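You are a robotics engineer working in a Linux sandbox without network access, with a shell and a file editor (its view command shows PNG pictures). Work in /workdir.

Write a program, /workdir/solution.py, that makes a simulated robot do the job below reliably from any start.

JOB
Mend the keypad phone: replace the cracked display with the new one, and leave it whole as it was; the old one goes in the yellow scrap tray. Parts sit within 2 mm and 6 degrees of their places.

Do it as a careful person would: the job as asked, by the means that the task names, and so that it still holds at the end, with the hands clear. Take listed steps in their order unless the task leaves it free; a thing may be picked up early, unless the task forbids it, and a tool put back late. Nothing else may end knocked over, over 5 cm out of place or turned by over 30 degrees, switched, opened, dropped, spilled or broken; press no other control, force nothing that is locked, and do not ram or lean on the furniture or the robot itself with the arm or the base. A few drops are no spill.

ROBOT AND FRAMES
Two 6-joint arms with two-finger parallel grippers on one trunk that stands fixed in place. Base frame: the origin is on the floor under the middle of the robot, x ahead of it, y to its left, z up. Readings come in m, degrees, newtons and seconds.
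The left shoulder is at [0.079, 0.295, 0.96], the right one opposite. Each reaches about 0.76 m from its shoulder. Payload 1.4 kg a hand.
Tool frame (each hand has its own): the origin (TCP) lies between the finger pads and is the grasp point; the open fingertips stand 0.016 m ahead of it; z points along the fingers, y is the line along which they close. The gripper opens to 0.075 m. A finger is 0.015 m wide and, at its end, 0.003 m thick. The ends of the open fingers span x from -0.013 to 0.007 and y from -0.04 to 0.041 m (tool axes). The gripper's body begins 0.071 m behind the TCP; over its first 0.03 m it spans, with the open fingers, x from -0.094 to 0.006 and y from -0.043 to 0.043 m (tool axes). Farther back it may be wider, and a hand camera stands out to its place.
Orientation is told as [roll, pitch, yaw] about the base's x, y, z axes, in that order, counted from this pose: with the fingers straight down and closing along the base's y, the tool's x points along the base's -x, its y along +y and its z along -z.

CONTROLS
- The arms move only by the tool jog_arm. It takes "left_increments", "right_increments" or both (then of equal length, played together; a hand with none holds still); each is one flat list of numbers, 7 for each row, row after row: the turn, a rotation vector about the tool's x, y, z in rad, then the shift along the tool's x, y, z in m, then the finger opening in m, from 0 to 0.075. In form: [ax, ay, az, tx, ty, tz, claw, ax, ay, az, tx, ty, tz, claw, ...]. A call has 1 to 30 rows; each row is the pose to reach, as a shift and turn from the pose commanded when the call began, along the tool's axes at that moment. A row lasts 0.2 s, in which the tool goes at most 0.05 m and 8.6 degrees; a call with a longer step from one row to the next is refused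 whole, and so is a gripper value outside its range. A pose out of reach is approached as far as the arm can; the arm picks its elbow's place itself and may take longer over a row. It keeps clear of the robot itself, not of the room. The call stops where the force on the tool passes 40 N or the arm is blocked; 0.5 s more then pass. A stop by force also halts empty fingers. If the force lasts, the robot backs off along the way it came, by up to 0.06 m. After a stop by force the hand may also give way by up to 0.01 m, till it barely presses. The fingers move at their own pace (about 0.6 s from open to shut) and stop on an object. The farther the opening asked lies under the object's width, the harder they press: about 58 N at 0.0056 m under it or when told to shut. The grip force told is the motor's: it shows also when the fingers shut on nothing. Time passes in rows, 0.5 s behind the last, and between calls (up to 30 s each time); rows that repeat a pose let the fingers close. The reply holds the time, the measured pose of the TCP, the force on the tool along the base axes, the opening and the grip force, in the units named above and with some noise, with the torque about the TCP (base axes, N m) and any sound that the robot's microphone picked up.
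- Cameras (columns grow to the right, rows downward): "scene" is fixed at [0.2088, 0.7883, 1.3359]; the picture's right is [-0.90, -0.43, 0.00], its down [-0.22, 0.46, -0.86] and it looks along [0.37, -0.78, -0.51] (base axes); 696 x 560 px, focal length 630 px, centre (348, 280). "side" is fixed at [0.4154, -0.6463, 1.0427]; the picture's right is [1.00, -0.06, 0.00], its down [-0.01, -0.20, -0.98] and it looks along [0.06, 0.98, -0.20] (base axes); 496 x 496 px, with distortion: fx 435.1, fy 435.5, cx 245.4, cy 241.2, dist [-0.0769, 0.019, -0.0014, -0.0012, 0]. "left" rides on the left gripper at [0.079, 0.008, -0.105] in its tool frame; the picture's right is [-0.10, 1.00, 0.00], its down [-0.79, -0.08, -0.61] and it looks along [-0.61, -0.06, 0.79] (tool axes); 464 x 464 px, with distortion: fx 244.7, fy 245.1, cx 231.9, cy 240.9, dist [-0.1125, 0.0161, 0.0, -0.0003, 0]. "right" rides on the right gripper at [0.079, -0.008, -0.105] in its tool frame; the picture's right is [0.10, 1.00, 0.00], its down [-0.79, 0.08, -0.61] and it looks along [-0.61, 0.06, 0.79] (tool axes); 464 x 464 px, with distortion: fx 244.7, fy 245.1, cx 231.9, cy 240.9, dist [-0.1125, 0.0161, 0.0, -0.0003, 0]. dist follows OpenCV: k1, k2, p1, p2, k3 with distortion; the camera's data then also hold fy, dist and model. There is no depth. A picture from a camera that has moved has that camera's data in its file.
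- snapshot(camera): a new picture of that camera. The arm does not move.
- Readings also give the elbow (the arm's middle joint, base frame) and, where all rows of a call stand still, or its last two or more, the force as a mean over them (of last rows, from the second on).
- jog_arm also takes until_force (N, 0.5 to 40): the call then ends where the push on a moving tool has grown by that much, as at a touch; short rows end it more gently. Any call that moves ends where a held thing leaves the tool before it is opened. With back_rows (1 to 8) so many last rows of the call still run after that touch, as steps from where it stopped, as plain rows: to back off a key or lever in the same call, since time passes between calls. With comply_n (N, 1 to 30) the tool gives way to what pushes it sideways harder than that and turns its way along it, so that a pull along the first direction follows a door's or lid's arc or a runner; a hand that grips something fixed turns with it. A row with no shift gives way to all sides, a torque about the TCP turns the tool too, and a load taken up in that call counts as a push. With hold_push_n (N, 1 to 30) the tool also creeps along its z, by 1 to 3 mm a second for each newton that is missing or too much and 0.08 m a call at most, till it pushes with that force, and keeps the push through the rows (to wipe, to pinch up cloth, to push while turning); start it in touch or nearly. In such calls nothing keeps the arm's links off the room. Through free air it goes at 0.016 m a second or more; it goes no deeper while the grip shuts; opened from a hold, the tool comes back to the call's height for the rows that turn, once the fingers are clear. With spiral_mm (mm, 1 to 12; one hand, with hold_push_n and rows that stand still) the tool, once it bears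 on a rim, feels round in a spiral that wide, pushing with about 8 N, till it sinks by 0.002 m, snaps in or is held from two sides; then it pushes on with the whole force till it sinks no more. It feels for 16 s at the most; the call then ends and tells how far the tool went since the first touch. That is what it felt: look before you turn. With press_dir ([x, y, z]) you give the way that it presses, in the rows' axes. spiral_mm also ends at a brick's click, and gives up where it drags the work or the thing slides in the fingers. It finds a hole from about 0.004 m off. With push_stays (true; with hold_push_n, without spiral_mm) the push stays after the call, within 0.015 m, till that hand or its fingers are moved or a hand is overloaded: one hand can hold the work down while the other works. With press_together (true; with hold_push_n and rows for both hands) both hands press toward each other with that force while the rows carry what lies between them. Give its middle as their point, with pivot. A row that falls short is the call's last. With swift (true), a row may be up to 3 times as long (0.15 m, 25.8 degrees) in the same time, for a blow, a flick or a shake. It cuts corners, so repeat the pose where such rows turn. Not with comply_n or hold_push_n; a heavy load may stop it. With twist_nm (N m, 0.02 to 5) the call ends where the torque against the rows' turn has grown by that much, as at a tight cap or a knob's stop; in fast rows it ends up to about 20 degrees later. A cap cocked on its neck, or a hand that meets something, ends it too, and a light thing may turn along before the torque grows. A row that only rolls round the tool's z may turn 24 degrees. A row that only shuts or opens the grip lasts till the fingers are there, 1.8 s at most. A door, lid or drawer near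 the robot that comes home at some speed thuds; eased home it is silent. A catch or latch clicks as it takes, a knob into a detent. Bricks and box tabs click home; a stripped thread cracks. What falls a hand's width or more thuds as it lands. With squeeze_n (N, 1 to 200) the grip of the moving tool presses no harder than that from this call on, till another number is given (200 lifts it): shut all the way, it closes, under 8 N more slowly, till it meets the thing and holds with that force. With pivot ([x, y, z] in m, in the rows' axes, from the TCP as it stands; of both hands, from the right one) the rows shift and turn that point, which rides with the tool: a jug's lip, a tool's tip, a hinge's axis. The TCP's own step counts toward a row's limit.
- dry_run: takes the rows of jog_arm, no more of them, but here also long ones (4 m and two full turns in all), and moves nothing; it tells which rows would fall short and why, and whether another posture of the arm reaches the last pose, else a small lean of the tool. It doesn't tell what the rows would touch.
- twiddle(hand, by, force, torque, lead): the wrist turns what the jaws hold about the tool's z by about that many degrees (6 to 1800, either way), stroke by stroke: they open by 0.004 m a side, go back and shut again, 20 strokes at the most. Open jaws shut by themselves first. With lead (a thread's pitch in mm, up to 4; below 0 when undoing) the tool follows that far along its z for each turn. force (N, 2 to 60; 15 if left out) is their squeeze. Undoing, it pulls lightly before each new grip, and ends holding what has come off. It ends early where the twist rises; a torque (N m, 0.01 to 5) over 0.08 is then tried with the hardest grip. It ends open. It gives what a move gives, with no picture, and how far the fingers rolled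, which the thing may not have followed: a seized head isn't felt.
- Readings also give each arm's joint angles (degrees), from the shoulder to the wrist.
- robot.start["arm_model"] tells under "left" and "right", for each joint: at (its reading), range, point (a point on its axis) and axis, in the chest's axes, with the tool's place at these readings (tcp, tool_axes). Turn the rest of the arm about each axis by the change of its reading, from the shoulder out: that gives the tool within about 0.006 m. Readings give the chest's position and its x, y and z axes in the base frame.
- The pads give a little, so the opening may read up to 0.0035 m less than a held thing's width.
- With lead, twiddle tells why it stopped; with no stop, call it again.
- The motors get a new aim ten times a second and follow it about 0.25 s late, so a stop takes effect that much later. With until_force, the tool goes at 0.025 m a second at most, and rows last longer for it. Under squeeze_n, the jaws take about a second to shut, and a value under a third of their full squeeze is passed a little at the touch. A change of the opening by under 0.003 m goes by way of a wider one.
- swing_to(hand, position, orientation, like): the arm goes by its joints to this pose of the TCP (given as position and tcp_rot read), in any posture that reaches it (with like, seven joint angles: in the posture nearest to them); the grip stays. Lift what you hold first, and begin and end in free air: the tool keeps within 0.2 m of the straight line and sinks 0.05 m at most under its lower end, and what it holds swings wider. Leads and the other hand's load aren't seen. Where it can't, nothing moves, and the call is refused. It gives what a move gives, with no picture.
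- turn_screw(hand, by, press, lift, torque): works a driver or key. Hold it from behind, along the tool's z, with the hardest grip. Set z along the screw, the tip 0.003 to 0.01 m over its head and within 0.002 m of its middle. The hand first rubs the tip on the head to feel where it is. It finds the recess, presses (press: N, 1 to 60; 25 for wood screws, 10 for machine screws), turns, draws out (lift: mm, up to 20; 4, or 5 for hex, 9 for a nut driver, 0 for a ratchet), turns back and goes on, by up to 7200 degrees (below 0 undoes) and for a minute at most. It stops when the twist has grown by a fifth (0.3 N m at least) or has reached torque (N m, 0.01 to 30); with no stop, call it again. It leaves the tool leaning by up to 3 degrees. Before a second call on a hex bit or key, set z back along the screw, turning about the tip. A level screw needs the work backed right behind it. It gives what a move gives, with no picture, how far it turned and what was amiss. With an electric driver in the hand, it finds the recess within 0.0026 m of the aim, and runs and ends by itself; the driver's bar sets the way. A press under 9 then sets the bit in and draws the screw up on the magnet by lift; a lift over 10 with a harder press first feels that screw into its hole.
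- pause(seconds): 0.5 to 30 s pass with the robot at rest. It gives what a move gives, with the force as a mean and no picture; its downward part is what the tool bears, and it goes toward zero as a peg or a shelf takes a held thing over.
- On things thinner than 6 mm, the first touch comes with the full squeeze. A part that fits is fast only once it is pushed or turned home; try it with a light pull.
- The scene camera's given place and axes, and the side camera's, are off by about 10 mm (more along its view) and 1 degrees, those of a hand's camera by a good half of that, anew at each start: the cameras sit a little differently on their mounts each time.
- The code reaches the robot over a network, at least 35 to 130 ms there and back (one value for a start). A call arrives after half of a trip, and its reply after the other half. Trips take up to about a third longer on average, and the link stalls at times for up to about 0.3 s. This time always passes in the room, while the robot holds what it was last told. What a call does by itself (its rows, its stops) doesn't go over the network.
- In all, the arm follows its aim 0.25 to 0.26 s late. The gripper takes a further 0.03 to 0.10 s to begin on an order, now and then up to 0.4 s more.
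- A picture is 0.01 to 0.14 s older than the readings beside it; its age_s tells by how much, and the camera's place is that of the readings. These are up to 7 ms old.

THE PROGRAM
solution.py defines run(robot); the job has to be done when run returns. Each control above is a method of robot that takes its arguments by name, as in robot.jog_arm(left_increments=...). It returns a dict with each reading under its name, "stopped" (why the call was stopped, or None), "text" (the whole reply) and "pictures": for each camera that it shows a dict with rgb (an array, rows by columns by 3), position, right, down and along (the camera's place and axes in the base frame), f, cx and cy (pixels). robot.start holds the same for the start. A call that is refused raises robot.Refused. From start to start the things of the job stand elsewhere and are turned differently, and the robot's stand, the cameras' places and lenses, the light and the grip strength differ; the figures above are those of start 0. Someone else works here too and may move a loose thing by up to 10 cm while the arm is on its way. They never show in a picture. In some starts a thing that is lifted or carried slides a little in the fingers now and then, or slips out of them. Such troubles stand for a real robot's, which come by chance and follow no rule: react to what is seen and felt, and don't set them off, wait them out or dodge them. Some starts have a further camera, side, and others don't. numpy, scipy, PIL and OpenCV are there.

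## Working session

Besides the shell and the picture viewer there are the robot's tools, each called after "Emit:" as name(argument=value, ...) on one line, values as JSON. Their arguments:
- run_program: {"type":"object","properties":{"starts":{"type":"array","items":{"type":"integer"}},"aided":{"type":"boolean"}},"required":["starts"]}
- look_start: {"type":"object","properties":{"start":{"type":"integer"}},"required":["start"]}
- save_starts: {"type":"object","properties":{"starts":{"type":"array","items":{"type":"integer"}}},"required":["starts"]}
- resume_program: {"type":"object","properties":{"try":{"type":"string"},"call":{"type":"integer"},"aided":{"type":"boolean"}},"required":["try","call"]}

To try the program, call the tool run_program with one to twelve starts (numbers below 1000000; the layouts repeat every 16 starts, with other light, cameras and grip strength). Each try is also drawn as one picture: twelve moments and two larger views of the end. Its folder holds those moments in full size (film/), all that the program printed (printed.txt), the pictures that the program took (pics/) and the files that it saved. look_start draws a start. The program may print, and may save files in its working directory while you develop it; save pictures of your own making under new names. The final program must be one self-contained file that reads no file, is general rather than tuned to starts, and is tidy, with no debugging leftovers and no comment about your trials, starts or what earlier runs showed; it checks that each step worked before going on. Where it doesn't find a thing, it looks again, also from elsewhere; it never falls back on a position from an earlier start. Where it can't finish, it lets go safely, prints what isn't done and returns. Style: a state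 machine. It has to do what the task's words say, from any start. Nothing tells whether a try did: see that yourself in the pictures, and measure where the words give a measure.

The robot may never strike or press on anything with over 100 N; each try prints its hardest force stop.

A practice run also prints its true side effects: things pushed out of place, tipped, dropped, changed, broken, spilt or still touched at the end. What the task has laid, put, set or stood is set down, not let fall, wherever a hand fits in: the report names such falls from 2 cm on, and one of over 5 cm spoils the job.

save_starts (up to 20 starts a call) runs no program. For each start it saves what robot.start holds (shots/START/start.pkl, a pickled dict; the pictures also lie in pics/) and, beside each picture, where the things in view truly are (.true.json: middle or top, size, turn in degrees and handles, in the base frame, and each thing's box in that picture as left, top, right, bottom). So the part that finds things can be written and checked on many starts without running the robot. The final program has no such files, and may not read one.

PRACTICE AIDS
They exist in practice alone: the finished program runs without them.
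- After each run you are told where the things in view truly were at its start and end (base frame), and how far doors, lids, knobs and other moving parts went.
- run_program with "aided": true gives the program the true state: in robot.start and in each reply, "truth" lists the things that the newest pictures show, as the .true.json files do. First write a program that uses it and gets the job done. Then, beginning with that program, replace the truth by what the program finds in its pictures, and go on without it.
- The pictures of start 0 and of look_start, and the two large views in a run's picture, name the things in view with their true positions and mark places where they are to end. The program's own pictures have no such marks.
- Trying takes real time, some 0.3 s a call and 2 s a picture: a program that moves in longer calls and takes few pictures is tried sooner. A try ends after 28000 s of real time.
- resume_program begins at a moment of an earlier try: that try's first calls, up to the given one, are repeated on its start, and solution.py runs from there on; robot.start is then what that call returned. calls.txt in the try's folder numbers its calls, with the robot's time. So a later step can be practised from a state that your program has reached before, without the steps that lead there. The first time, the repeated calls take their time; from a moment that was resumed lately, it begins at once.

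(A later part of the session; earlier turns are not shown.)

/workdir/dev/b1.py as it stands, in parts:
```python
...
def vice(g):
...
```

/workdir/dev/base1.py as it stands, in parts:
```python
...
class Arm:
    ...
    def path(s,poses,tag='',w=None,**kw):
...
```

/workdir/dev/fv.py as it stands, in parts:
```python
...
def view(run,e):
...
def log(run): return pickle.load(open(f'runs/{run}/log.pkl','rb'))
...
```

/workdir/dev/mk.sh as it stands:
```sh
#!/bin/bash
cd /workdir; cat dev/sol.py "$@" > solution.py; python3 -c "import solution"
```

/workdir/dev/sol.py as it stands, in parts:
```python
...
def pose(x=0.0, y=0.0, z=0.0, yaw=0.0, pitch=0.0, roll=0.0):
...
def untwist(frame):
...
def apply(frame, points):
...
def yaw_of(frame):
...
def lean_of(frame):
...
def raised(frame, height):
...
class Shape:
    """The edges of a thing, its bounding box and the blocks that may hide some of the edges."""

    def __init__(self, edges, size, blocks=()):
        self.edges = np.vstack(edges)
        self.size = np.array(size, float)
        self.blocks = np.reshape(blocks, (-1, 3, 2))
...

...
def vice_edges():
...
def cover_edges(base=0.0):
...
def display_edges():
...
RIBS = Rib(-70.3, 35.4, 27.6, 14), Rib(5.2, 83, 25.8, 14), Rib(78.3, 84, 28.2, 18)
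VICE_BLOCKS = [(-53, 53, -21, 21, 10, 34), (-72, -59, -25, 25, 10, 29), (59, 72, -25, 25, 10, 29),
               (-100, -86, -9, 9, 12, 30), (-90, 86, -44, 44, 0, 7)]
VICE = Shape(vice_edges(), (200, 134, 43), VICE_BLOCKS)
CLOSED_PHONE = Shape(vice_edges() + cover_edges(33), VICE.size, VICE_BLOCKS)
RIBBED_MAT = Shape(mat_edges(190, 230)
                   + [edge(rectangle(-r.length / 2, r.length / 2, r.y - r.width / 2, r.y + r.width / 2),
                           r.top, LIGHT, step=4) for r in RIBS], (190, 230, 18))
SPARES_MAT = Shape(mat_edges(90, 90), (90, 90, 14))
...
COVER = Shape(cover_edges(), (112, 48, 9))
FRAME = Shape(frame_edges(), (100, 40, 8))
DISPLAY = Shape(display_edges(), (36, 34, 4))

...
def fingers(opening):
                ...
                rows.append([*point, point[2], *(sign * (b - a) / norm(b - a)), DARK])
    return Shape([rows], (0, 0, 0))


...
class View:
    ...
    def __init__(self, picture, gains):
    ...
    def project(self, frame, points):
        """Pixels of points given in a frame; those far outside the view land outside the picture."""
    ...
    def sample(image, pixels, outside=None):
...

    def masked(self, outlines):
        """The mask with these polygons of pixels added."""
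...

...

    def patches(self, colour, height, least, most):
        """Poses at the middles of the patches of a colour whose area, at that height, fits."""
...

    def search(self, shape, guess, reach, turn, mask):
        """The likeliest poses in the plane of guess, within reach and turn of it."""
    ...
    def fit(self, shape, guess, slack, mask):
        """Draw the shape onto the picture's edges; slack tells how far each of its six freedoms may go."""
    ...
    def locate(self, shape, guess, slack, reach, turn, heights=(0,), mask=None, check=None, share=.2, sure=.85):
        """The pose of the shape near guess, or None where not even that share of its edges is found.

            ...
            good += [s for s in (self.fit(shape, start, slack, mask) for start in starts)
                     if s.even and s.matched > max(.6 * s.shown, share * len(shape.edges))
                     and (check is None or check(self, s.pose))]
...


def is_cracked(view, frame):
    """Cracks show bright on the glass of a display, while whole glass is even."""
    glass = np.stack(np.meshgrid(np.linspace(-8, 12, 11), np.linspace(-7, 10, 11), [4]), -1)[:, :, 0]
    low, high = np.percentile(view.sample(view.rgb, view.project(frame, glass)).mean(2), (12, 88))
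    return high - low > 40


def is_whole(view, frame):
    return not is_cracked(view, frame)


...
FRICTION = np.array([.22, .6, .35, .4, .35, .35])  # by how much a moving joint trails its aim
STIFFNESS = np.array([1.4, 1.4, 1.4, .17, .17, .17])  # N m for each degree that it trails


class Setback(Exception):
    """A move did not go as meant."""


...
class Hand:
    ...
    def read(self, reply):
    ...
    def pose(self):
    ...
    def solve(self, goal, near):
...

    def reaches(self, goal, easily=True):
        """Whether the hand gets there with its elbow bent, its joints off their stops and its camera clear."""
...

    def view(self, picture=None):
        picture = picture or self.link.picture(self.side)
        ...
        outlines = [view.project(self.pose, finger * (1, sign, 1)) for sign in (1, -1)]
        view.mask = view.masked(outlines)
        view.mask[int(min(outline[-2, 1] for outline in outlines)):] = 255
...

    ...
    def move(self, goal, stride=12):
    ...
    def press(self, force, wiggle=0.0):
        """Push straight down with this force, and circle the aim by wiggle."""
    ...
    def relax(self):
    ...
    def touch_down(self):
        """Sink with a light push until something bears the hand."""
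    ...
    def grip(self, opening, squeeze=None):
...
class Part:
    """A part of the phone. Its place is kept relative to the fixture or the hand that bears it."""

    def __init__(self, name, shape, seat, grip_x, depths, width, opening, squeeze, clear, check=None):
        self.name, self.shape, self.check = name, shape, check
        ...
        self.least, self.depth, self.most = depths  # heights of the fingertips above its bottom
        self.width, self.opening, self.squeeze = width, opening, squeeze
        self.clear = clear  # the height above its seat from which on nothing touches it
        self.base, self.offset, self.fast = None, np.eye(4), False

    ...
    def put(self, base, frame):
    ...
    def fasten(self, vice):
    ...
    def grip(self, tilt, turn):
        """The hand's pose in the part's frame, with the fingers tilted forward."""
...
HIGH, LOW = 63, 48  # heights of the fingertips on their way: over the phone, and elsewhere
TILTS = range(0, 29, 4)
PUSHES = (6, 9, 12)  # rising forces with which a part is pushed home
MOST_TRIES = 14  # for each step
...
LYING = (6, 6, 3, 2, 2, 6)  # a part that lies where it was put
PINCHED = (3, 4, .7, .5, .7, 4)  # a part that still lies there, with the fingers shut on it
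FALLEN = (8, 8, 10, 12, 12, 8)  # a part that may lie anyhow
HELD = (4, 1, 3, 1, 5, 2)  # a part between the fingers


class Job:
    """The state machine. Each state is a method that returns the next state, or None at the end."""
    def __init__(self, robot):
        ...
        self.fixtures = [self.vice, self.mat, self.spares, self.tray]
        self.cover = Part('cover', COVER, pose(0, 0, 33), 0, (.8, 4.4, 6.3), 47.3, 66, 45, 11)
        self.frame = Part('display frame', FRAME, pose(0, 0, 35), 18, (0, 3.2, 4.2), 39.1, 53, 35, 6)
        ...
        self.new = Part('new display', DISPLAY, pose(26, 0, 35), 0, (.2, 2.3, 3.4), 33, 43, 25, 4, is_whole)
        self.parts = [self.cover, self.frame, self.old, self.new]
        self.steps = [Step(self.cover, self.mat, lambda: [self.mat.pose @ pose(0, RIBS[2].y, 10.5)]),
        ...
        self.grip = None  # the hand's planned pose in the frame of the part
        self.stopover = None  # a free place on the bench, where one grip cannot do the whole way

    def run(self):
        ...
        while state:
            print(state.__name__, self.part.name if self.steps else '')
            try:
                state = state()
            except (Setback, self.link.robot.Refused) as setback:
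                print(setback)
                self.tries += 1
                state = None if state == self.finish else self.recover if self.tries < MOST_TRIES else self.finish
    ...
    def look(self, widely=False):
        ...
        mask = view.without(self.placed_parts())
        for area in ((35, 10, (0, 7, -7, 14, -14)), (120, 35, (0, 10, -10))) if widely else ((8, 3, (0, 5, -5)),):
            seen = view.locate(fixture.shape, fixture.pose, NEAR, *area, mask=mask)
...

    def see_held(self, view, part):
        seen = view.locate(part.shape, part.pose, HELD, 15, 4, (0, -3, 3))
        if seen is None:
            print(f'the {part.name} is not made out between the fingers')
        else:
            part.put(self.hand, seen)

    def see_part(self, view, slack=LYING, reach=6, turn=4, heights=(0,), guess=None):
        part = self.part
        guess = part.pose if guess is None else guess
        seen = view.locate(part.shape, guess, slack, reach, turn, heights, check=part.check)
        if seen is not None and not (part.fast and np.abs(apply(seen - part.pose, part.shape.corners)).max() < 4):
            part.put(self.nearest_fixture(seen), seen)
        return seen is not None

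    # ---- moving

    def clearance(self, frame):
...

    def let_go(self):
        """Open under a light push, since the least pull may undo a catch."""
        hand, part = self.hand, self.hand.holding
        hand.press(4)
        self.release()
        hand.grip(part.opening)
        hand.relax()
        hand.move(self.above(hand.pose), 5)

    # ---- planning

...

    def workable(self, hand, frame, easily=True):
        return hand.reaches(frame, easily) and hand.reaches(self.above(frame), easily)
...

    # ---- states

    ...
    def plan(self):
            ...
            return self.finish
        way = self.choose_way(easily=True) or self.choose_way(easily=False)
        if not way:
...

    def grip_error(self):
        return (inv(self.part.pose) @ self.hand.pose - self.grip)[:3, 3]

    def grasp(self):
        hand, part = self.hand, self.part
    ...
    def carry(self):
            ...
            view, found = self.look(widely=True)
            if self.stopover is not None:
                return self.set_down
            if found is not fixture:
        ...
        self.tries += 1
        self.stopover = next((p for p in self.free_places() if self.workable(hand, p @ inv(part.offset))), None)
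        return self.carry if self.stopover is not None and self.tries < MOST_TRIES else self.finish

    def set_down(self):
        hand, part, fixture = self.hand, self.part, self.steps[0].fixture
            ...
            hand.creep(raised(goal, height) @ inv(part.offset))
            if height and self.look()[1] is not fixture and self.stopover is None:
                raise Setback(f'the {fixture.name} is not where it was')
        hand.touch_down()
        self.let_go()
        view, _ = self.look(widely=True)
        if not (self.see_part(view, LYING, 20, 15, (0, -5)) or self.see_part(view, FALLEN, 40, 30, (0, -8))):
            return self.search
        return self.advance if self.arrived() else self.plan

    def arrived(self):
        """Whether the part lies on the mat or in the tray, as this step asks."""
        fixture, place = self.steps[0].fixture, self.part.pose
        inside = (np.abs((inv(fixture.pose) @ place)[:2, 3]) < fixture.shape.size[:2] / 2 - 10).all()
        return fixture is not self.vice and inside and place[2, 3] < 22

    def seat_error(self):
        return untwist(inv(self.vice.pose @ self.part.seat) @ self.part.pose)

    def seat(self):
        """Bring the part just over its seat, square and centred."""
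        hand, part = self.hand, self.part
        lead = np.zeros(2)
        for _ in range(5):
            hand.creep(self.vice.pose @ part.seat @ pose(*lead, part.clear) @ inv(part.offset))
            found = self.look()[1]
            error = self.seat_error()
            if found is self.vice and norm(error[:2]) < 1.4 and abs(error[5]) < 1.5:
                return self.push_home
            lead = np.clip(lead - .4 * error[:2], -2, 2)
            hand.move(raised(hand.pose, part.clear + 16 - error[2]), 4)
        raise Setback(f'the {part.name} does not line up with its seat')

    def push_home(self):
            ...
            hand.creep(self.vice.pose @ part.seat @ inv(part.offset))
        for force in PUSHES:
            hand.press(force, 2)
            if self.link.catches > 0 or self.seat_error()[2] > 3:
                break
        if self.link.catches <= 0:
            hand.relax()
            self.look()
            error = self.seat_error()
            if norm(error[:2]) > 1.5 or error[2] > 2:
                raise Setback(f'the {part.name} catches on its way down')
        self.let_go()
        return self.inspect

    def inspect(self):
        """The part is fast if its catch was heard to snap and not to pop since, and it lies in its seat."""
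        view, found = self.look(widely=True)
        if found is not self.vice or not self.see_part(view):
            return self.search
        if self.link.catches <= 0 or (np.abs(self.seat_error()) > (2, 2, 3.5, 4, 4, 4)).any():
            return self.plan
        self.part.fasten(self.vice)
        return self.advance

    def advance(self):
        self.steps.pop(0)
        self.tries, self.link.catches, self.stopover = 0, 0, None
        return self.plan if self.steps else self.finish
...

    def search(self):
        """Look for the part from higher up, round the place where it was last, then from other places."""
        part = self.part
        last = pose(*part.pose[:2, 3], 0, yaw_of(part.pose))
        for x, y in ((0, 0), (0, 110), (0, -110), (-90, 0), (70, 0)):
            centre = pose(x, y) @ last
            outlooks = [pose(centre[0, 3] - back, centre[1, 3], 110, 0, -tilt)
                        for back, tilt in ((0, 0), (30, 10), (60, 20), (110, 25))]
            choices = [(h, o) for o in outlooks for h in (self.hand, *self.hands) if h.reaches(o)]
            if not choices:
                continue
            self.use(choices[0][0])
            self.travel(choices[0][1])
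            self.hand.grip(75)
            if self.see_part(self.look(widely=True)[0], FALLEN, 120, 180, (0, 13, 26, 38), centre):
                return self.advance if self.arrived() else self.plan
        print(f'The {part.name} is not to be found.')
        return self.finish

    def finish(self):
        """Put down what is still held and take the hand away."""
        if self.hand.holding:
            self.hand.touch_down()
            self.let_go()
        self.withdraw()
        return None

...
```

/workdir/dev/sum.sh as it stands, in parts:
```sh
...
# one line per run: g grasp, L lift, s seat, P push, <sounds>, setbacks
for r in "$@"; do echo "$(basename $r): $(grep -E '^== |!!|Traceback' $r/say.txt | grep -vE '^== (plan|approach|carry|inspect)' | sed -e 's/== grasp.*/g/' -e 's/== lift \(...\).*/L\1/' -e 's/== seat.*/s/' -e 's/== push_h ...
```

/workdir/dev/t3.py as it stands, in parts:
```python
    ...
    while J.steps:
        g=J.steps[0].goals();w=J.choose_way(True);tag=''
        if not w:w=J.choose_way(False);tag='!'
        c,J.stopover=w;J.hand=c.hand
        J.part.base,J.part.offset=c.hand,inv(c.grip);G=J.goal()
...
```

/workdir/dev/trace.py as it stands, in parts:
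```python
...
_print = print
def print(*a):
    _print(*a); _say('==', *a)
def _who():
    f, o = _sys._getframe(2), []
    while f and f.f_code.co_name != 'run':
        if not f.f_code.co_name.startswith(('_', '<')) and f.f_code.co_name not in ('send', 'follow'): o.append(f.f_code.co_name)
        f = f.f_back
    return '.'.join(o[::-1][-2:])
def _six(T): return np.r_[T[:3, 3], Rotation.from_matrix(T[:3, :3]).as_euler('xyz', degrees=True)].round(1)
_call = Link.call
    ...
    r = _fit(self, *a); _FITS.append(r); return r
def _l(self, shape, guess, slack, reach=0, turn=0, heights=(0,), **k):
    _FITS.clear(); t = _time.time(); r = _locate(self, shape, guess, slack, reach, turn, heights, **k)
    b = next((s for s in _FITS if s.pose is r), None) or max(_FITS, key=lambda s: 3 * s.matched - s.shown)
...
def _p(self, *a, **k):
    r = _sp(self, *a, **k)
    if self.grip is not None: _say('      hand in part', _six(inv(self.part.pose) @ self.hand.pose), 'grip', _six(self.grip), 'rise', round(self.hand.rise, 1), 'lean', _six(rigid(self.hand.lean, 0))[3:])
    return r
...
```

View /tmp/a.png

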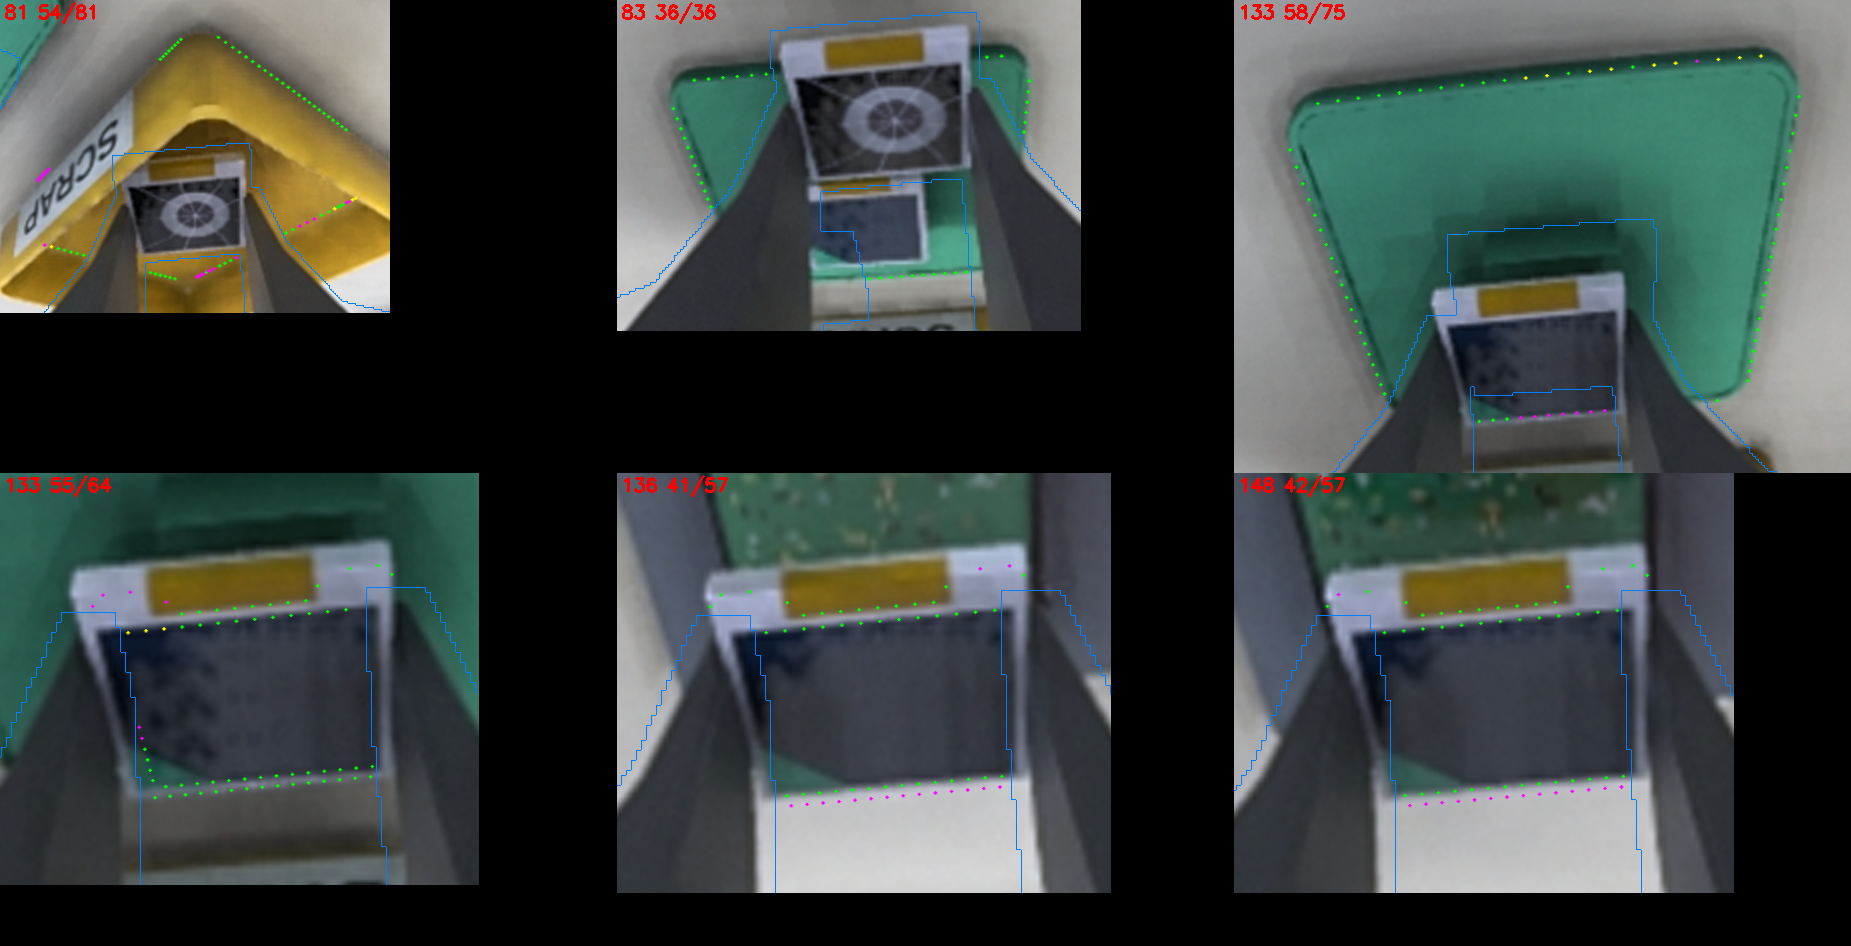

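```bash
cd /workdir; cat > dev/q3.py <<'EOF'
from fv import *
def rough(view,frame):
    x,y=(g.ravel() for g in np.meshgrid(np.linspace(-8,12,13),np.linspace(-7,10,13)))
    grey=view.sample(view.rgb,view.project(frame,np.c_[x,y,4+0*x])[None])[0].mean(1)
    A=np.c_[np.ones_like(x),x,y,x*x,x*y,y*y];r=grey-A@np.linalg.lstsq(A,grey,rcond=None)[0]
    lo,hi=np.percentile(grey,(12,88))
    return np.median(np.abs(r)),r.std(),hi-lo
rows=[];H={}
for run in sys.argv[1:]:
    say=open(f'runs/{run}/say.txt').read().splitlines();who={};cur=None
    for l in say:
        if l.startswith('== ') and 'display' in l:cur='cracked' in l
        elif 'DISPLAY' in l:who[int(l.split()[0])]=cur
    last=None
    for e in log(run):
        if e['kind']!='fit' or e['name']!='DISPLAY' or e['matched']<.8*e['shown']:continue
        v=view(run,e);rows.append((who[e['n']],*rough(v,e['pose']),run,e['n'],norm((e['pose']-e['cam'])[:3,3])))
for c in (True,False):
    R=sorted((r for r in rows if r[0]==c),key=lambda r:r[1] if c else -r[1]);a=np.array([r[1:4] for r in R]);print(c,len(R),np.percentile(a,[0,5,50,95,100],axis=0).T)
    print([(round(float(r[1]),1),round(float(r[2]),1),round(float(r[3])),r[4][2:],r[5],round(r[6])) for r in R[:9]])
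EOF
python3 dev/q3.py $(cd runs; ls -d 022* 023* 026*)
cat > dev/q4.py <<'EOF'
"""held display: scatter of its place in the camera frame within one hold, for different masks"""
from fv import *
out={}
for run in sys.argv[1:]:
    holds=[];L=[e for e in log(run) if e['kind']=='fit' and e['name']=='DISPLAY']
    for e in L:
        if tuple(e['slack'])[:3]==(4,1,3):
            if not holds or holds[-1] is None: holds.append([])
            holds[-1].append(e)
        else: holds.append(None)
    for h in filter(None,holds):
        if len(h)<2:continue
        for k in (1,5,7):
            P=[];M=[]
            for e in h:
                v=view(run,e);m=cv2.erode(v.mask,np.ones((k,k),np.uint8))
                if k==1:e['ref']=inv(h[0]['cam'])@h[0]['pose']
                g=e['cam']@e['ref'];S=[v.fit(DISPLAY,g@pose(dx,0,dz,0,dp),(4,1,3,1,5,2),m) for dx,dz,dp in((0,0,0),(1.2,-1.5,2),(-1.2,1.5,-2))]
                P+=[untwist(inv(g)@s.pose) for s in S];M+=[s.matched/s.shown for s in S]
            out.setdefault(k,[]).append(np.r_[np.std(P,0),np.mean(P,0),np.mean(M)])
np.set_printoptions(precision=2)
for k,v in out.items():print(k,len(v),'sd',np.mean(v,0)[:6],'mean',np.mean(v,0)[6:])
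EOF
python3 dev/q4.py $(cd runs; ls -d 022* 023* 026*)
```

```text
True 111 [[  0.4   2.7  27.3  46.2  58.3]
 [  0.6   5.   31.5  51.9  66.3]
 [  1.4  37.2  81.4 135.5 176.4]]
[(0.4, 0.6, 1, '6_start5', 87, 162), (0.4, 0.7, 2, '6_start5', 103, 257), (0.5, 0.8, 25, '6_start5', 106, 195), (0.6, 1.2, 3, '6_start5', 90, 215), (0.7, 1.1, 3, '6_start5', 95, 271), (1.6, 2.8, 10, '6_start5', 100, 247), (3.8, 7.1, 68, '6_start5', 85, 188), (16.4, 19.3, 52, '3_start9', 146, 149), (16.5, 19.7, 49, '3_start9', 119, 147)]
False 160 [[ 0.4  0.5  1.4  3.2  3.6]
 [ 0.6  0.8  2.1  5.2  6.9]
 [ 2.1  3.3 10.6 31.7 37.4]]
[(3.6, 4.7, 32, '6_start2', 144, 199), (3.5, 4.7, 31, '6_start2', 103, 200), (3.4, 6.0, 36, '6_start9', 117, 147), (3.4, 5.8, 35, '6_start9', 122, 147), (3.3, 6.1, 37, '6_start9', 119, 147), (3.3, 4.6, 18, '6_start4', 237, 146), (3.3, 5.2, 20, '6_start4', 248, 147), (3.3, 5.0, 20, '6_start4', 242, 147), (3.2, 5.3, 37, '6_start9', 147, 146)]
1 31 sd [0.27 0.05 0.31 0.06 0.46 0.1 ] mean [-0.24  0.01  0.14  0.01  0.69 -0.05  0.89]
5 31 sd [0.19 0.02 0.23 0.09 0.46 0.06] mean [-0.33  0.03  0.23  0.02  0.74 -0.03  0.9 ]
7 31 sd [0.15 0.01 0.18 0.1  0.46 0.06] mean [-0.34  0.04  0.24  0.03  0.74 -0.02  0.91]
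```

```bash
cd /workdir; cat > dev/ed.py <<'EOF'
s=open('/workdir/dev/sol.py').read()
def rep(a,b,n=1):
    global s
    assert s.count(a)==n,(a,s.count(a))
    s=s.replace(a,b)
def between(a,b,new):
    global s
    assert s.count(a)==1,(a,s.count(a))
    i=s.index(a);j=s.index(b,i+1);s=s[:i]+new+s[j:]
def save():
    open('/workdir/dev/sol.py','w').write(s)
    print([ (i+1,len(l)) for i,l in enumerate(s.splitlines()) if len(l)>120])
EOF
python3 - <<'EOF'
import sys;sys.path.insert(0,'dev')
from ed import *
between("def is_cracked","def is_whole",'''def is_cracked(view, frame):
    """Cracks make a bright pattern on the glass of a display, while a glare on whole glass is smooth."""
    x, y = np.array(list(product(np.linspace(-8, 12, 13), np.linspace(-7, 10, 13)))).T
    grey = view.sample(view.rgb, view.project(frame, np.c_[x, y, np.full_like(x, 4)])[None])[0].mean(1)
    smooth = np.c_[np.ones_like(x), x, y, x * x, x * y, y * y]
    return np.median(np.abs(grey - smooth @ np.linalg.lstsq(smooth, grey, rcond=None)[0])) > 8


''')
between("    def masked(self","    def patches",'''    def masked(self, outlines, border):
        """The mask with these polygons of pixels added, each widened by border."""
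        added = np.zeros_like(self.mask)
        for pixels in outlines:
            cv2.fillPoly(added, [np.round(pixels).astype(np.int32)], 255)
        return self.mask | cv2.dilate(added, np.ones((2 * border + 1,) * 2, np.uint8))

    def without(self, things):
        corners = [self.project(thing.pose, thing.shape.corners).astype(np.float32) for thing in things]
        return self.masked([cv2.convexHull(pixels)[:, 0] for pixels in corners], 3)

''')
rep("view.masked(outlines)","view.masked(outlines, 1)")
rep('''    def __init__(self, edges, size, blocks=()):
        self.edges = np.vstack(edges)
''','''    def __init__(self, edges, size, blocks=(), contrast=.7):
        self.edges = np.vstack(edges)
        self.contrast = contrast  # the least share of its edges in view that stand out against any ground
''')
rep("max(.6 * s.shown, share","max(shape.contrast * s.shown, share")
rep("RIBBED_MAT = Shape(","RIBBED_MAT = Shape(")
rep("CLOSED_PHONE = Shape(vice_edges() + cover_edges(33), VICE.size, VICE_BLOCKS)","CLOSED_PHONE = Shape(vice_edges() + cover_edges(33), VICE.size, VICE_BLOCKS, contrast=.6)")
rep("for r in RIBS], (190, 230, 18))","for r in RIBS], (190, 230, 18), contrast=.6)")
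rep("DISPLAY = Shape(display_edges(), (36, 34, 4))","DISPLAY = Shape(display_edges(), (36, 34, 4), contrast=.6)")
rep("    return Shape([rows], (0, 0, 0))","    return Shape([rows], (0, 0, 0), contrast=.6)")
rep('''STIFFNESS = np.array([1.4, 1.4, 1.4, .17, .17, .17])  # N m for each degree that it trails
''','''STIFFNESS = np.array([1.4, 1.4, 1.4, .17, .17, .17])  # N m for each degree that it trails

# A stretched arm sags and shakes, and a leaning hand brings its camera down to the bench.
Margin = namedtuple('Margin', 'elbow spare lean')  # least bend, least way to a joint's stop, most lean
MARGINS = AMPLE, FAIR, BARE = Margin(52, 8, 33), Margin(44, 5, 36), Margin(36, 3, 38)
''')
between("    def reaches(self","    def view(self",'''    def reaches(self, goal, margin=AMPLE):
        joints = self.solve(goal, self.arm.zero) if lean_of(goal) < margin.lean else None
        return joints is not None and joints[2] > margin.elbow and np.abs(joints - self.arm.limits).min() > margin.spare

''')
rep("depths, width, opening, squeeze, clear, check=None):","depths, widths, squeeze, clear, check=None):")
rep("        self.width, self.opening, self.squeeze = width, opening, squeeze\n",
    "        self.width, self.opening, self.parting = widths  # of the fingers: on it, coming to it and leaving it\n        self.squeeze = squeeze\n")
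between("        self.cover = Part(","        self.parts = ",'''        self.cover = Part('cover', COVER, pose(0, 0, 33), 0, (.8, 4.2, 6.3), (47.2, 66, 66), 45, 11)
        self.frame = Part('display frame', FRAME, pose(0, 0, 35), 18, (0, 3, 4), (39.1, 53, 53), 35, 6)
        self.old, self.new = (Part(name, DISPLAY, pose(26, 0, 35), 0, depths, (33, 42, 39), 25, 4, check)
                              for name, depths, check in (('cracked display', (-3, 1.7, 3), is_cracked),
                                                          ('new display', (.3, 2.1, 3.1), is_whole)))
''')
rep("PINCHED = (3, 4, .7, .5, .7, 4)  # a part that still lies there, with the fingers shut on it","PINCHED = (4, 4, 3, .7, .7, 4)  # such a part, when the fingers have just shut on it")
rep('''        self.stopover = None  # a free place on the bench, where one grip cannot do the whole way
''','''        self.margins = MARGINS  # those that are good enough for putting the part down
        self.stopover = None  # a free place beside a fixture, where one grip cannot do the whole way
''')
rep("            print(state.__name__, self.part.name if self.steps else '')\n","")
rep("                print(setback)\n","                print(f'Setback: {setback}.')\n")
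rep("((35, 10, (0, 7, -7, 14, -14)), (120, 35, (0, 10, -10))) if widely else ((8, 3, (0, 5, -5)),):","WIDE_AREAS if widely else CLOSE_AREAS:")
rep("HELD = (4, 1, 3, 1, 5, 2)  # a part between the fingers\n","""HELD = (4, 1, 3, 1, 5, 2)  # a part between the fingers
CLOSE_AREAS = [(8, 3, (0, 5, -5))]  # reach, turn and heights of the search for a fixture
WIDE_AREAS = [(35, 10, (0, 7, -7, 14, -14, 21, -21)), (120, 35, (0, 10, -10))]
""")
between("    def see_held(self","    # ---- moving",'''    def see_held(self, view, part):
        seen = view.locate(part.shape, part.pose, HELD, 15, 4, (0, -3, 3))
        if seen is not None:
            part.put(self.hand, seen)

    def see_part(self, view, slack=LYING, reach=6, turn=4, heights=(0,), guess=None):
        """Find the part that is in turn. One that is fast in the phone is best told by the vice."""
        part = self.part
        guess = part.pose if guess is None else guess
        mask = view.without(other for other in self.placed_parts() if other is not part and not other.fast)
        seen = view.locate(part.shape, guess, slack, reach, turn, heights, mask, part.check)
        if seen is not None and not (part.fast and np.abs(apply(seen - part.pose, part.shape.corners)).max() < 4):
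            part.put(self.nearest_fixture(seen), seen)
        return seen is not None

''')
between("    def let_go(self","    # ---- planning",'''    def let_go(self):
        """Open while the hand still pushes, since the least pull may undo a catch."""
        hand, part = self.hand, self.hand.holding
        self.release()
        hand.grip(part.parting)
        hand.relax()
        hand.move(self.above(hand.pose), 5)

''')
between("    def workable(self","    # ---- states",'''    def workable(self, hand, frame, margin):
        return hand.reaches(frame, margin) and hand.reaches(self.above(frame), margin)

    def fitting(self, choices, places, margin):
        """Those grips that work with the part at one of the places."""
        return (c for c in choices if any(self.workable(c.hand, place @ c.grip, margin) for place in places))

    def choose_way(self, margin):
        """The least tilted grip for the whole way, else the best one to a stopover, and that place."""
        goals, hands = self.steps[0].goals(), sorted(self.hands, key=lambda hand: hand is not self.hand)
        choices = [Choice(tilt, hand, self.part.grip(tilt, turn))
                   for tilt, hand, turn in product(TILTS, hands, (0, 180))]
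        takes = list(self.fitting(choices, [self.part.pose], margin))
        for choice in self.fitting(takes, goals, margin):
            return choice, None
        gives, ways = list(self.fitting(choices, goals, margin)), []
        for place in self.free_places():
            first, second = (next(self.fitting(some, [place], margin), None) for some in (takes, gives))
            if first and second:
                ways.append((first.tilt + second.tilt, first, place))
        return min(ways, key=lambda way: way[0])[1:] if ways else None

    def stop_at(self, place):
        fixture = None if place is None else self.nearest_fixture(place)
        self.stopover = fixture and (fixture, inv(fixture.pose) @ place)

    def goal(self):
        """Where the held part is to go, or None if this hand cannot bring it there."""
        goals = [self.stopover[0].pose @ self.stopover[1]] if self.stopover else self.steps[0].goals()
        return next((goal for margin in self.margins for goal in goals
                     if self.workable(self.hand, goal @ inv(self.part.offset), margin)), None)

''')
between("        way = self.choose_way(easily=True)","    def grip_error",'''        for rank, margin in enumerate(MARGINS):
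            way = self.choose_way(margin)
            if way:
                (_, hand, self.grip), place = way
                self.margins = MARGINS[:rank + 2]
                self.stop_at(place)
                self.use(hand)
                return self.approach
        print(f'No hand reaches the {self.part.name} and its place.')
        return self.finish

    def approach(self):
        hand, part = self.hand, self.part
        expected = part.pose
        hand.opening = part.opening
        self.travel(raised(self.above(expected @ self.grip), 8))
        if not self.see_part(self.look(widely=True)[0], LYING, 25, 10, (0, 5, -5)):
            return self.search
        moved = untwist(inv(expected) @ part.pose)
        if norm(moved[:3]) > 30 or norm(moved[3:]) > 12:
            return self.plan
        return self.grasp if self.workable(hand, part.pose @ self.grip, self.margins[-1]) else self.plan

''')
rep("            if self.stopover is not None:\n                return self.set_down","            if self.stopover:\n                return self.set_down")
between("        self.stopover = next((p for p in self.free_places()","    def set_down",'''        self.stop_at(next((place for margin in self.margins for place in self.free_places()
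                           if self.workable(hand, place @ inv(part.offset), margin)), None))
        return self.carry if self.stopover and self.tries < MOST_TRIES else self.finish

''')
rep("is not fixture and self.stopover is None:","is not fixture and not self.stopover:")
between("        for force in PUSHES:","    def inspect",'''        for force in PUSHES:
            hand.press(force, 2)
            if self.link.catches > 0 or self.seat_error()[2] > 3:
                break
        if force > PUSHES[0]:
            hand.press(PUSHES[0])
        if self.link.catches <= 0:
            self.look()
            if (np.abs(self.seat_error()) > (1.7, 1.7, 5, 5, 5, 2)).any():
                raise Setback(f'the {part.name} catches on its way down')
        self.let_go()
        return self.inspect

''')
rep('''        if self.link.catches <= 0 or (np.abs(self.seat_error()) > (2, 2, 3.5, 4, 4, 4)).any():
            return self.plan
        self.part.fasten(self.vice)
        return self.advance

    def advance(self):
        self.steps.pop(0)
''','''        return self.advance if self.arrived() else self.plan

    def advance(self):
        if self.steps[0].fixture is self.vice:
            self.part.fasten(self.vice)
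        self.steps.pop(0)
''')
between("    def inspect(self","    def advance",'''    def inspect(self):
        """Look at the part that was let go, and take it up again unless it is where it belongs."""
        view, _ = self.look(widely=True)
        if not (self.see_part(view, LYING, 20, 15, (0, -5)) or self.see_part(view, FALLEN, 40, 30, (0, -8))):
            return self.search
        return self.advance if self.arrived() else self.plan

''')
between("        hand.touch_down()\n        self.let_go()\n        view, _ = self.look","    def seat(self",'''        hand.touch_down()
        self.let_go()
        return self.inspect

''')
rep("    # ---- moving\n",'''    def seat_error(self):
        return untwist(inv(self.vice.pose @ self.part.seat) @ self.part.pose)

    def grip_error(self):
        return (inv(self.part.pose) @ self.hand.pose - self.grip)[:3, 3]

    def arrived(self):
        """Whether the part lies where this step wants it; in the phone, its catch must have snapped and held."""
        fixture, place = self.steps[0].fixture, self.part.pose
        if fixture is self.vice:
            return self.link.catches > 0 and (np.abs(self.seat_error()) < (2, 2, 3.5, 4, 4, 4)).all()
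        inside = np.abs((inv(fixture.pose) @ place)[:2, 3]) < fixture.shape.size[:2] / 2 - 10
        return inside.all() and place[2, 3] < 22

    # ---- moving
''')
rep('''    def grip_error(self):
        return (inv(self.part.pose) @ self.hand.pose - self.grip)[:3, 3]

    def grasp''','''    def grasp''')
between("    def search(self):","    def finish",'''    def search(self):
        """Look for the part from higher up, round the place where it was last, then through the fixed cameras."""
        part = self.part
        last = pose(*part.pose[:2, 3], 0, yaw_of(part.pose))
        for x, y in ((0, 0), (0, 90), (0, -90), (-90, 0), (80, 0)):
            centre = pose(x, y) @ last
            outlooks = [pose(centre[0, 3] - back, centre[1, 3], 90, 0, -tilt)
                        for back, tilt in ((0, 0), (20, 10), (40, 20), (80, 25), (140, 25))]
            choice = next(((h, o) for o in outlooks for h in (self.hand, *self.hands) if h.reaches(o)), None)
            if choice:
                self.use(choice[0])
                self.travel(choice[1])
                self.hand.grip(75)
                if self.see_part(self.look(widely=True)[0], FALLEN, 120, 180, LEVELS, centre):
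                    return self.settle
        self.withdraw()
        if any(self.see_part(view, FALLEN, 300, 180, LEVELS, last) for view in self.fixed_views()):
            return self.settle
        print(f'The {part.name} is not to be found.')
        return self.finish

    def settle(self):
        """Go on with a part that is found again; it may have fallen right where it was to go."""
        return self.advance if self.arrived() else self.plan

''')
rep("TILTS = range","LEVELS = (0, 13, 35, 24)  # heights at which a lost part may lie\nTILTS = range")
save()
s=open('dev/trace.py').read()
s=s.replace('''def print(*a):
    _print(*a); _say('==', *a)''','''def print(*a):
    _say('==', *a)
    if not a[0].startswith('Setback'): _print(*a)
def _wrap(name):
    f = getattr(Job, name)
    def g(self):
        _say('==', name, self.part.name if self.steps else ''); return f(self)
    setattr(Job, name, g)
for _n in 'survey plan approach grasp lift carry set_down seat push_home inspect advance recover search finish'.split(): _wrap(_n)''')
s=s.replace("if self.grip is not None: _say('      hand in part'","if self.grip is not None and r: _say('      hand in part'")
s=s.replace("def _l(self, shape, guess, slack, reach=0, turn=0, heights=(0,), **k):\n","def _l(self, shape, guess, slack, reach=0, turn=0, heights=(0,), mask=None, check=None, **k):\n    k.update(mask=mask, check=check)\n")
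open('dev/trace.py','w').write(s)
s=open('dev/t3.py').read()
s=s.replace("choose_way(True)","choose_way(AMPLE)").replace("choose_way(False)","choose_way(FAIR)").replace("c,J.stopover=w;","c,pl=w;J.stop_at(pl);")
open('dev/t3.py','w').write(s)
EOF
python3 dev/t3.py 1 9; dev/mk.sh dev/trace.py
sed -i -e "s/-e 's\/== survey.\*\/\/'/-e 's\/== survey.*\/\/' -e '\/!!.*stopped in\/d' -e 's\/Setback: \/\/' -e 's\/the arm stopped.*left the tool.*\/LOST\/' -e '\/== recover\/d' -e 's\/== search.*\/SEARCH\/' -e 's\/== finish.*\/END\/'/" dev/sum.sh; dev/sum.sh runs/026_start2
cat > dev/q5.py <<'EOF'
from fv import *
import time
run='026_start5';L=log(run)
for n in (85,90,106):
    e=[e for e in L if e['kind']=='fit' and e['n']==n and e['name']=='DISPLAY'][0];v=view(run,e);t=time.time()
    class T: pose=e['pose'];shape=DISPLAY
    r=v.locate(DISPLAY,pose(480,-40,0,-52),FALLEN,120,180,LEVELS,v.without([T]),is_cracked)
    print(n,None if r is None else untwist(r),time.time()-t)
EOF
python3 dev/q5.py
```

```text
[]
1 [490. 200.] [435. 454.] [380.  77.] [542.  30.] l0 l4 l4/20 l4 l4 l0 3.3
9 [490. 150.] [429. 339.] [360.   6.] [574. -79.] l0 l4 l8>[350. -90.]-0 r0/24 l8 l4 l0 21.4
026_start2:  g Lcov <pop> d | g Ldis <pop> d | g Lcra <pop> d | g Lnew s P <snap> {LOST} SEARCH g <pop> Lnew s P <snap> {LOST} SEARCH g Lnew {LOST} SEARCH g g Lnew <pop> s P <snap> | g Ldis s P <snap> | g Lcov s P <snap> | END 
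85 [554.8 -13.3   3.    1.   -1.  -51.7] 1.913597583770752
90 [554.8 -21.    3.   -0.7  -1.5 -52. ] 1.4324374198913574
106 [554.5 -17.8   2.3   0.   -0.2 -52.1] 1.7548654079437256
```

```bash
cd /workdir && ls && ls dev && cat dev/mk.sh && cat dev/sum.sh && wc -l dev/sol.py && cat dev/trace.py
```

```text
dev
pics
runs
shots
solution.py
start0
b1.py
base0.py
base1.py
e1.py
e2.py
e3.py
e4.py
e5.py
e6.py
e7.py
e8.py
ed.py
edge0.py
f1.py
f2.py
fv.py
g1.py
gs.py
h1.py
id1.py
id2.py
id3.py
id4.py
id5.py
id6.py
id7.py
k1.py
k2.py
kin.py
kin_inc.py
m1.py
m2.py
m3.py
m4.py
m5.py
m6.py
mk.sh
mont.py
mv.py
mv2.py
ov.py
plot.py
pv.py
q1.py
q2.py
q3.py
q4.py
q5.py
r1.py
r2.py
say.sh
sol.py
sol_v1.py
sol_v2.py
sum.sh
t1.py
t2.py
t3.py
t4.py
trace.py
v1.py
vis0.py
x1.py
x2.py
#!/bin/bash
cd /workdir; cat dev/sol.py "$@" > solution.py; python3 -c "import solution"
#!/bin/bash
# one line per run: g grasp, L lift, s seat, P push, <sounds>, setbacks
for r in "$@"; do echo "$(basename $r): $(grep -E '^== |!!|Traceback' $r/say.txt | grep -vE '^== (plan|approach|carry|inspect)' | sed -e 's/== grasp.*/g/' -e 's/== lift \(...\).*/L\1/' -e 's/== seat.*/s/' -e 's/== push_home.*/P/' -e 's/== set_down.*/d/' -e 's/== advance.*/|/' -e 's/== survey.*//' -e '/!!.*stopped in/d' -e 's/Setback: //' -e 's/the arm stopped.*left the tool.*/LOST/' -e '/== recover/d' -e 's/== search.*/SEARCH/' -e 's/== finish.*/END/' -e "s/.*heard: *\([^]]*\)'\] None/<\1>/" -e 's/^== \(.*\)/{\1}/' | tr '\n' ' ')"; done
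1129 dev/sol.py


# ======== dev tracing
import sys as _sys, pickle as _pickle, time as _time
np.set_printoptions(precision=1, suppress=True, linewidth=220)
_LOG, _N, _J = [], [0], []
def _say(*a):
    with open('say.txt', 'a') as f: _print(*a, file=f)
_print = print
def print(*a):
    _say('==', *a)
    if not a[0].startswith('Setback'): _print(*a)
def _wrap(name):
    f = getattr(Job, name)
    def g(self):
        _say('==', name, self.part.name if self.steps else ''); return f(self)
    setattr(Job, name, g)
for _n in 'survey plan approach grasp lift carry set_down seat push_home inspect advance recover search finish'.split(): _wrap(_n)
def _who():
    f, o = _sys._getframe(2), []
    while f and f.f_code.co_name != 'run':
        if not f.f_code.co_name.startswith(('_', '<')) and f.f_code.co_name not in ('send', 'follow'): o.append(f.f_code.co_name)
        f = f.f_back
    return '.'.join(o[::-1][-2:])
def _six(T): return np.r_[T[:3, 3], Rotation.from_matrix(T[:3, :3]).as_euler('xyz', degrees=True)].round(1)
_call = Link.call
def _c(self, name, **k):
    _N[0] += 1
    try: r = _call(self, name, **k)
    except Exception as e:
        _say(_N[0], 'REFUSED', name, e); raise
    self.last = r
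    h = [l for l in r['text'].splitlines() if 'heard' in l]
    if h or r.get('stopped'): _say('   !!', _N[0], name, h, r.get('stopped'))
    if name == 'swing_to': _say(_N[0], 'swing', np.array(k['position']) * 1000, np.array(k['orientation']), '->', np.array(r[k['hand'] + '_position']) * 1000, r[k['hand'] + '_tcp_rot'], r['time_s'])
    if r.get('truth'): _LOG.append(dict(kind='truth', n=_N[0], truth=r['truth']))
    return r
Link.call = _c
_send, _follow = Hand.send, Hand.follow
def _f(self, path, fine=False):
    self._goal = path[-1]; self._q0 = self.joints
    _follow(self, path, fine)
def _s(self, aims, **k):
    g = self.__dict__.pop('_goal', None); w = _who()
    try: _send(self, aims, **k)
    finally:
        r = self.link.last
        if self.side + '_wrist_force' in r:
            _say(_N[0], self.side[0], w, 't', r['time_s'], _six(self.pose), '' if g is None else 'err ' + str(_six(inv(levelled(g)) @ self.pose)[:3] - _six(inv(levelled(g)) @ g)[:3]), 'lag', (self.reading - self.aim)[:3, 3], 'F', r[self.side + '_wrist_force'], 'w', round(self.width, 1), 'el', round(self.angles[3]))
            if g is not None: _LOG.append(dict(kind='move', n=_N[0], who=w, side=self.side, q0=self._q0, q=self.joints, qg=self.solve(g, self.joints), qa=self.arm.inverse(self.aim, self.joints), rows=len(aims)))
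Hand.send, Hand.follow = _s, _f
_locate, _fit = View.locate, View.fit
_FITS = []
def _ft(self, *a):
    r = _fit(self, *a); _FITS.append(r); return r
def _l(self, shape, guess, slack, reach=0, turn=0, heights=(0,), mask=None, check=None, **k):
    k.update(mask=mask, check=check)
    _FITS.clear(); t = _time.time(); r = _locate(self, shape, guess, slack, reach, turn, heights, **k)
    b = next((s for s in _FITS if s.pose is r), None) or max(_FITS, key=lambda s: 3 * s.matched - s.shown)
    name = next((n for n, v in globals().items() if v is shape), 'fingers')
    _say('     ', _N[0], name, 'reach', reach, 'OK' if r is not None else 'FAIL', f'{b.matched}/{b.shown}' + ('' if b.even else ' uneven') + f' x{len(_FITS)}', 'd', _six(inv(guess) @ b.pose), round(_time.time() - t, 1))
    _LOG.append(dict(kind='fit', n=_N[0], name=name, cam=self.pose.copy(), guess=guess, pose=b.pose, ok=r is not None, slack=slack, mask=np.packbits((self.mask if k.get('mask') is None else k['mask']) > 0), matched=b.matched, shown=b.shown))
    return r
View.locate, View.fit = _l, _ft
_se = Job.seat_error
def _e(self):
    r = _se(self); _say('      seat error', r); return r
Job.seat_error = _e
_sp = Job.see_part
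def _p(self, *a, **k):
    r = _sp(self, *a, **k)
    if self.grip is not None and r: _say('      hand in part', _six(inv(self.part.pose) @ self.hand.pose), 'grip', _six(self.grip), 'rise', round(self.hand.rise, 1), 'lean', _six(rigid(self.hand.lean, 0))[3:])
    return r
Job.see_part = _p
_sh = Job.see_held
def _h(self, view, part):
    _sh(self, view, part); _say('      held', _six(inv(part.offset)))
Job.see_held = _h
def run(robot):
    try:
        _J.append(Job(robot)); _J[0].run()
    except Exception:
        import traceback; _say(traceback.format_exc()); raise
    finally:
        _pickle.dump(_LOG, open('log.pkl', 'wb'))
MOST_TRIES = 10
```

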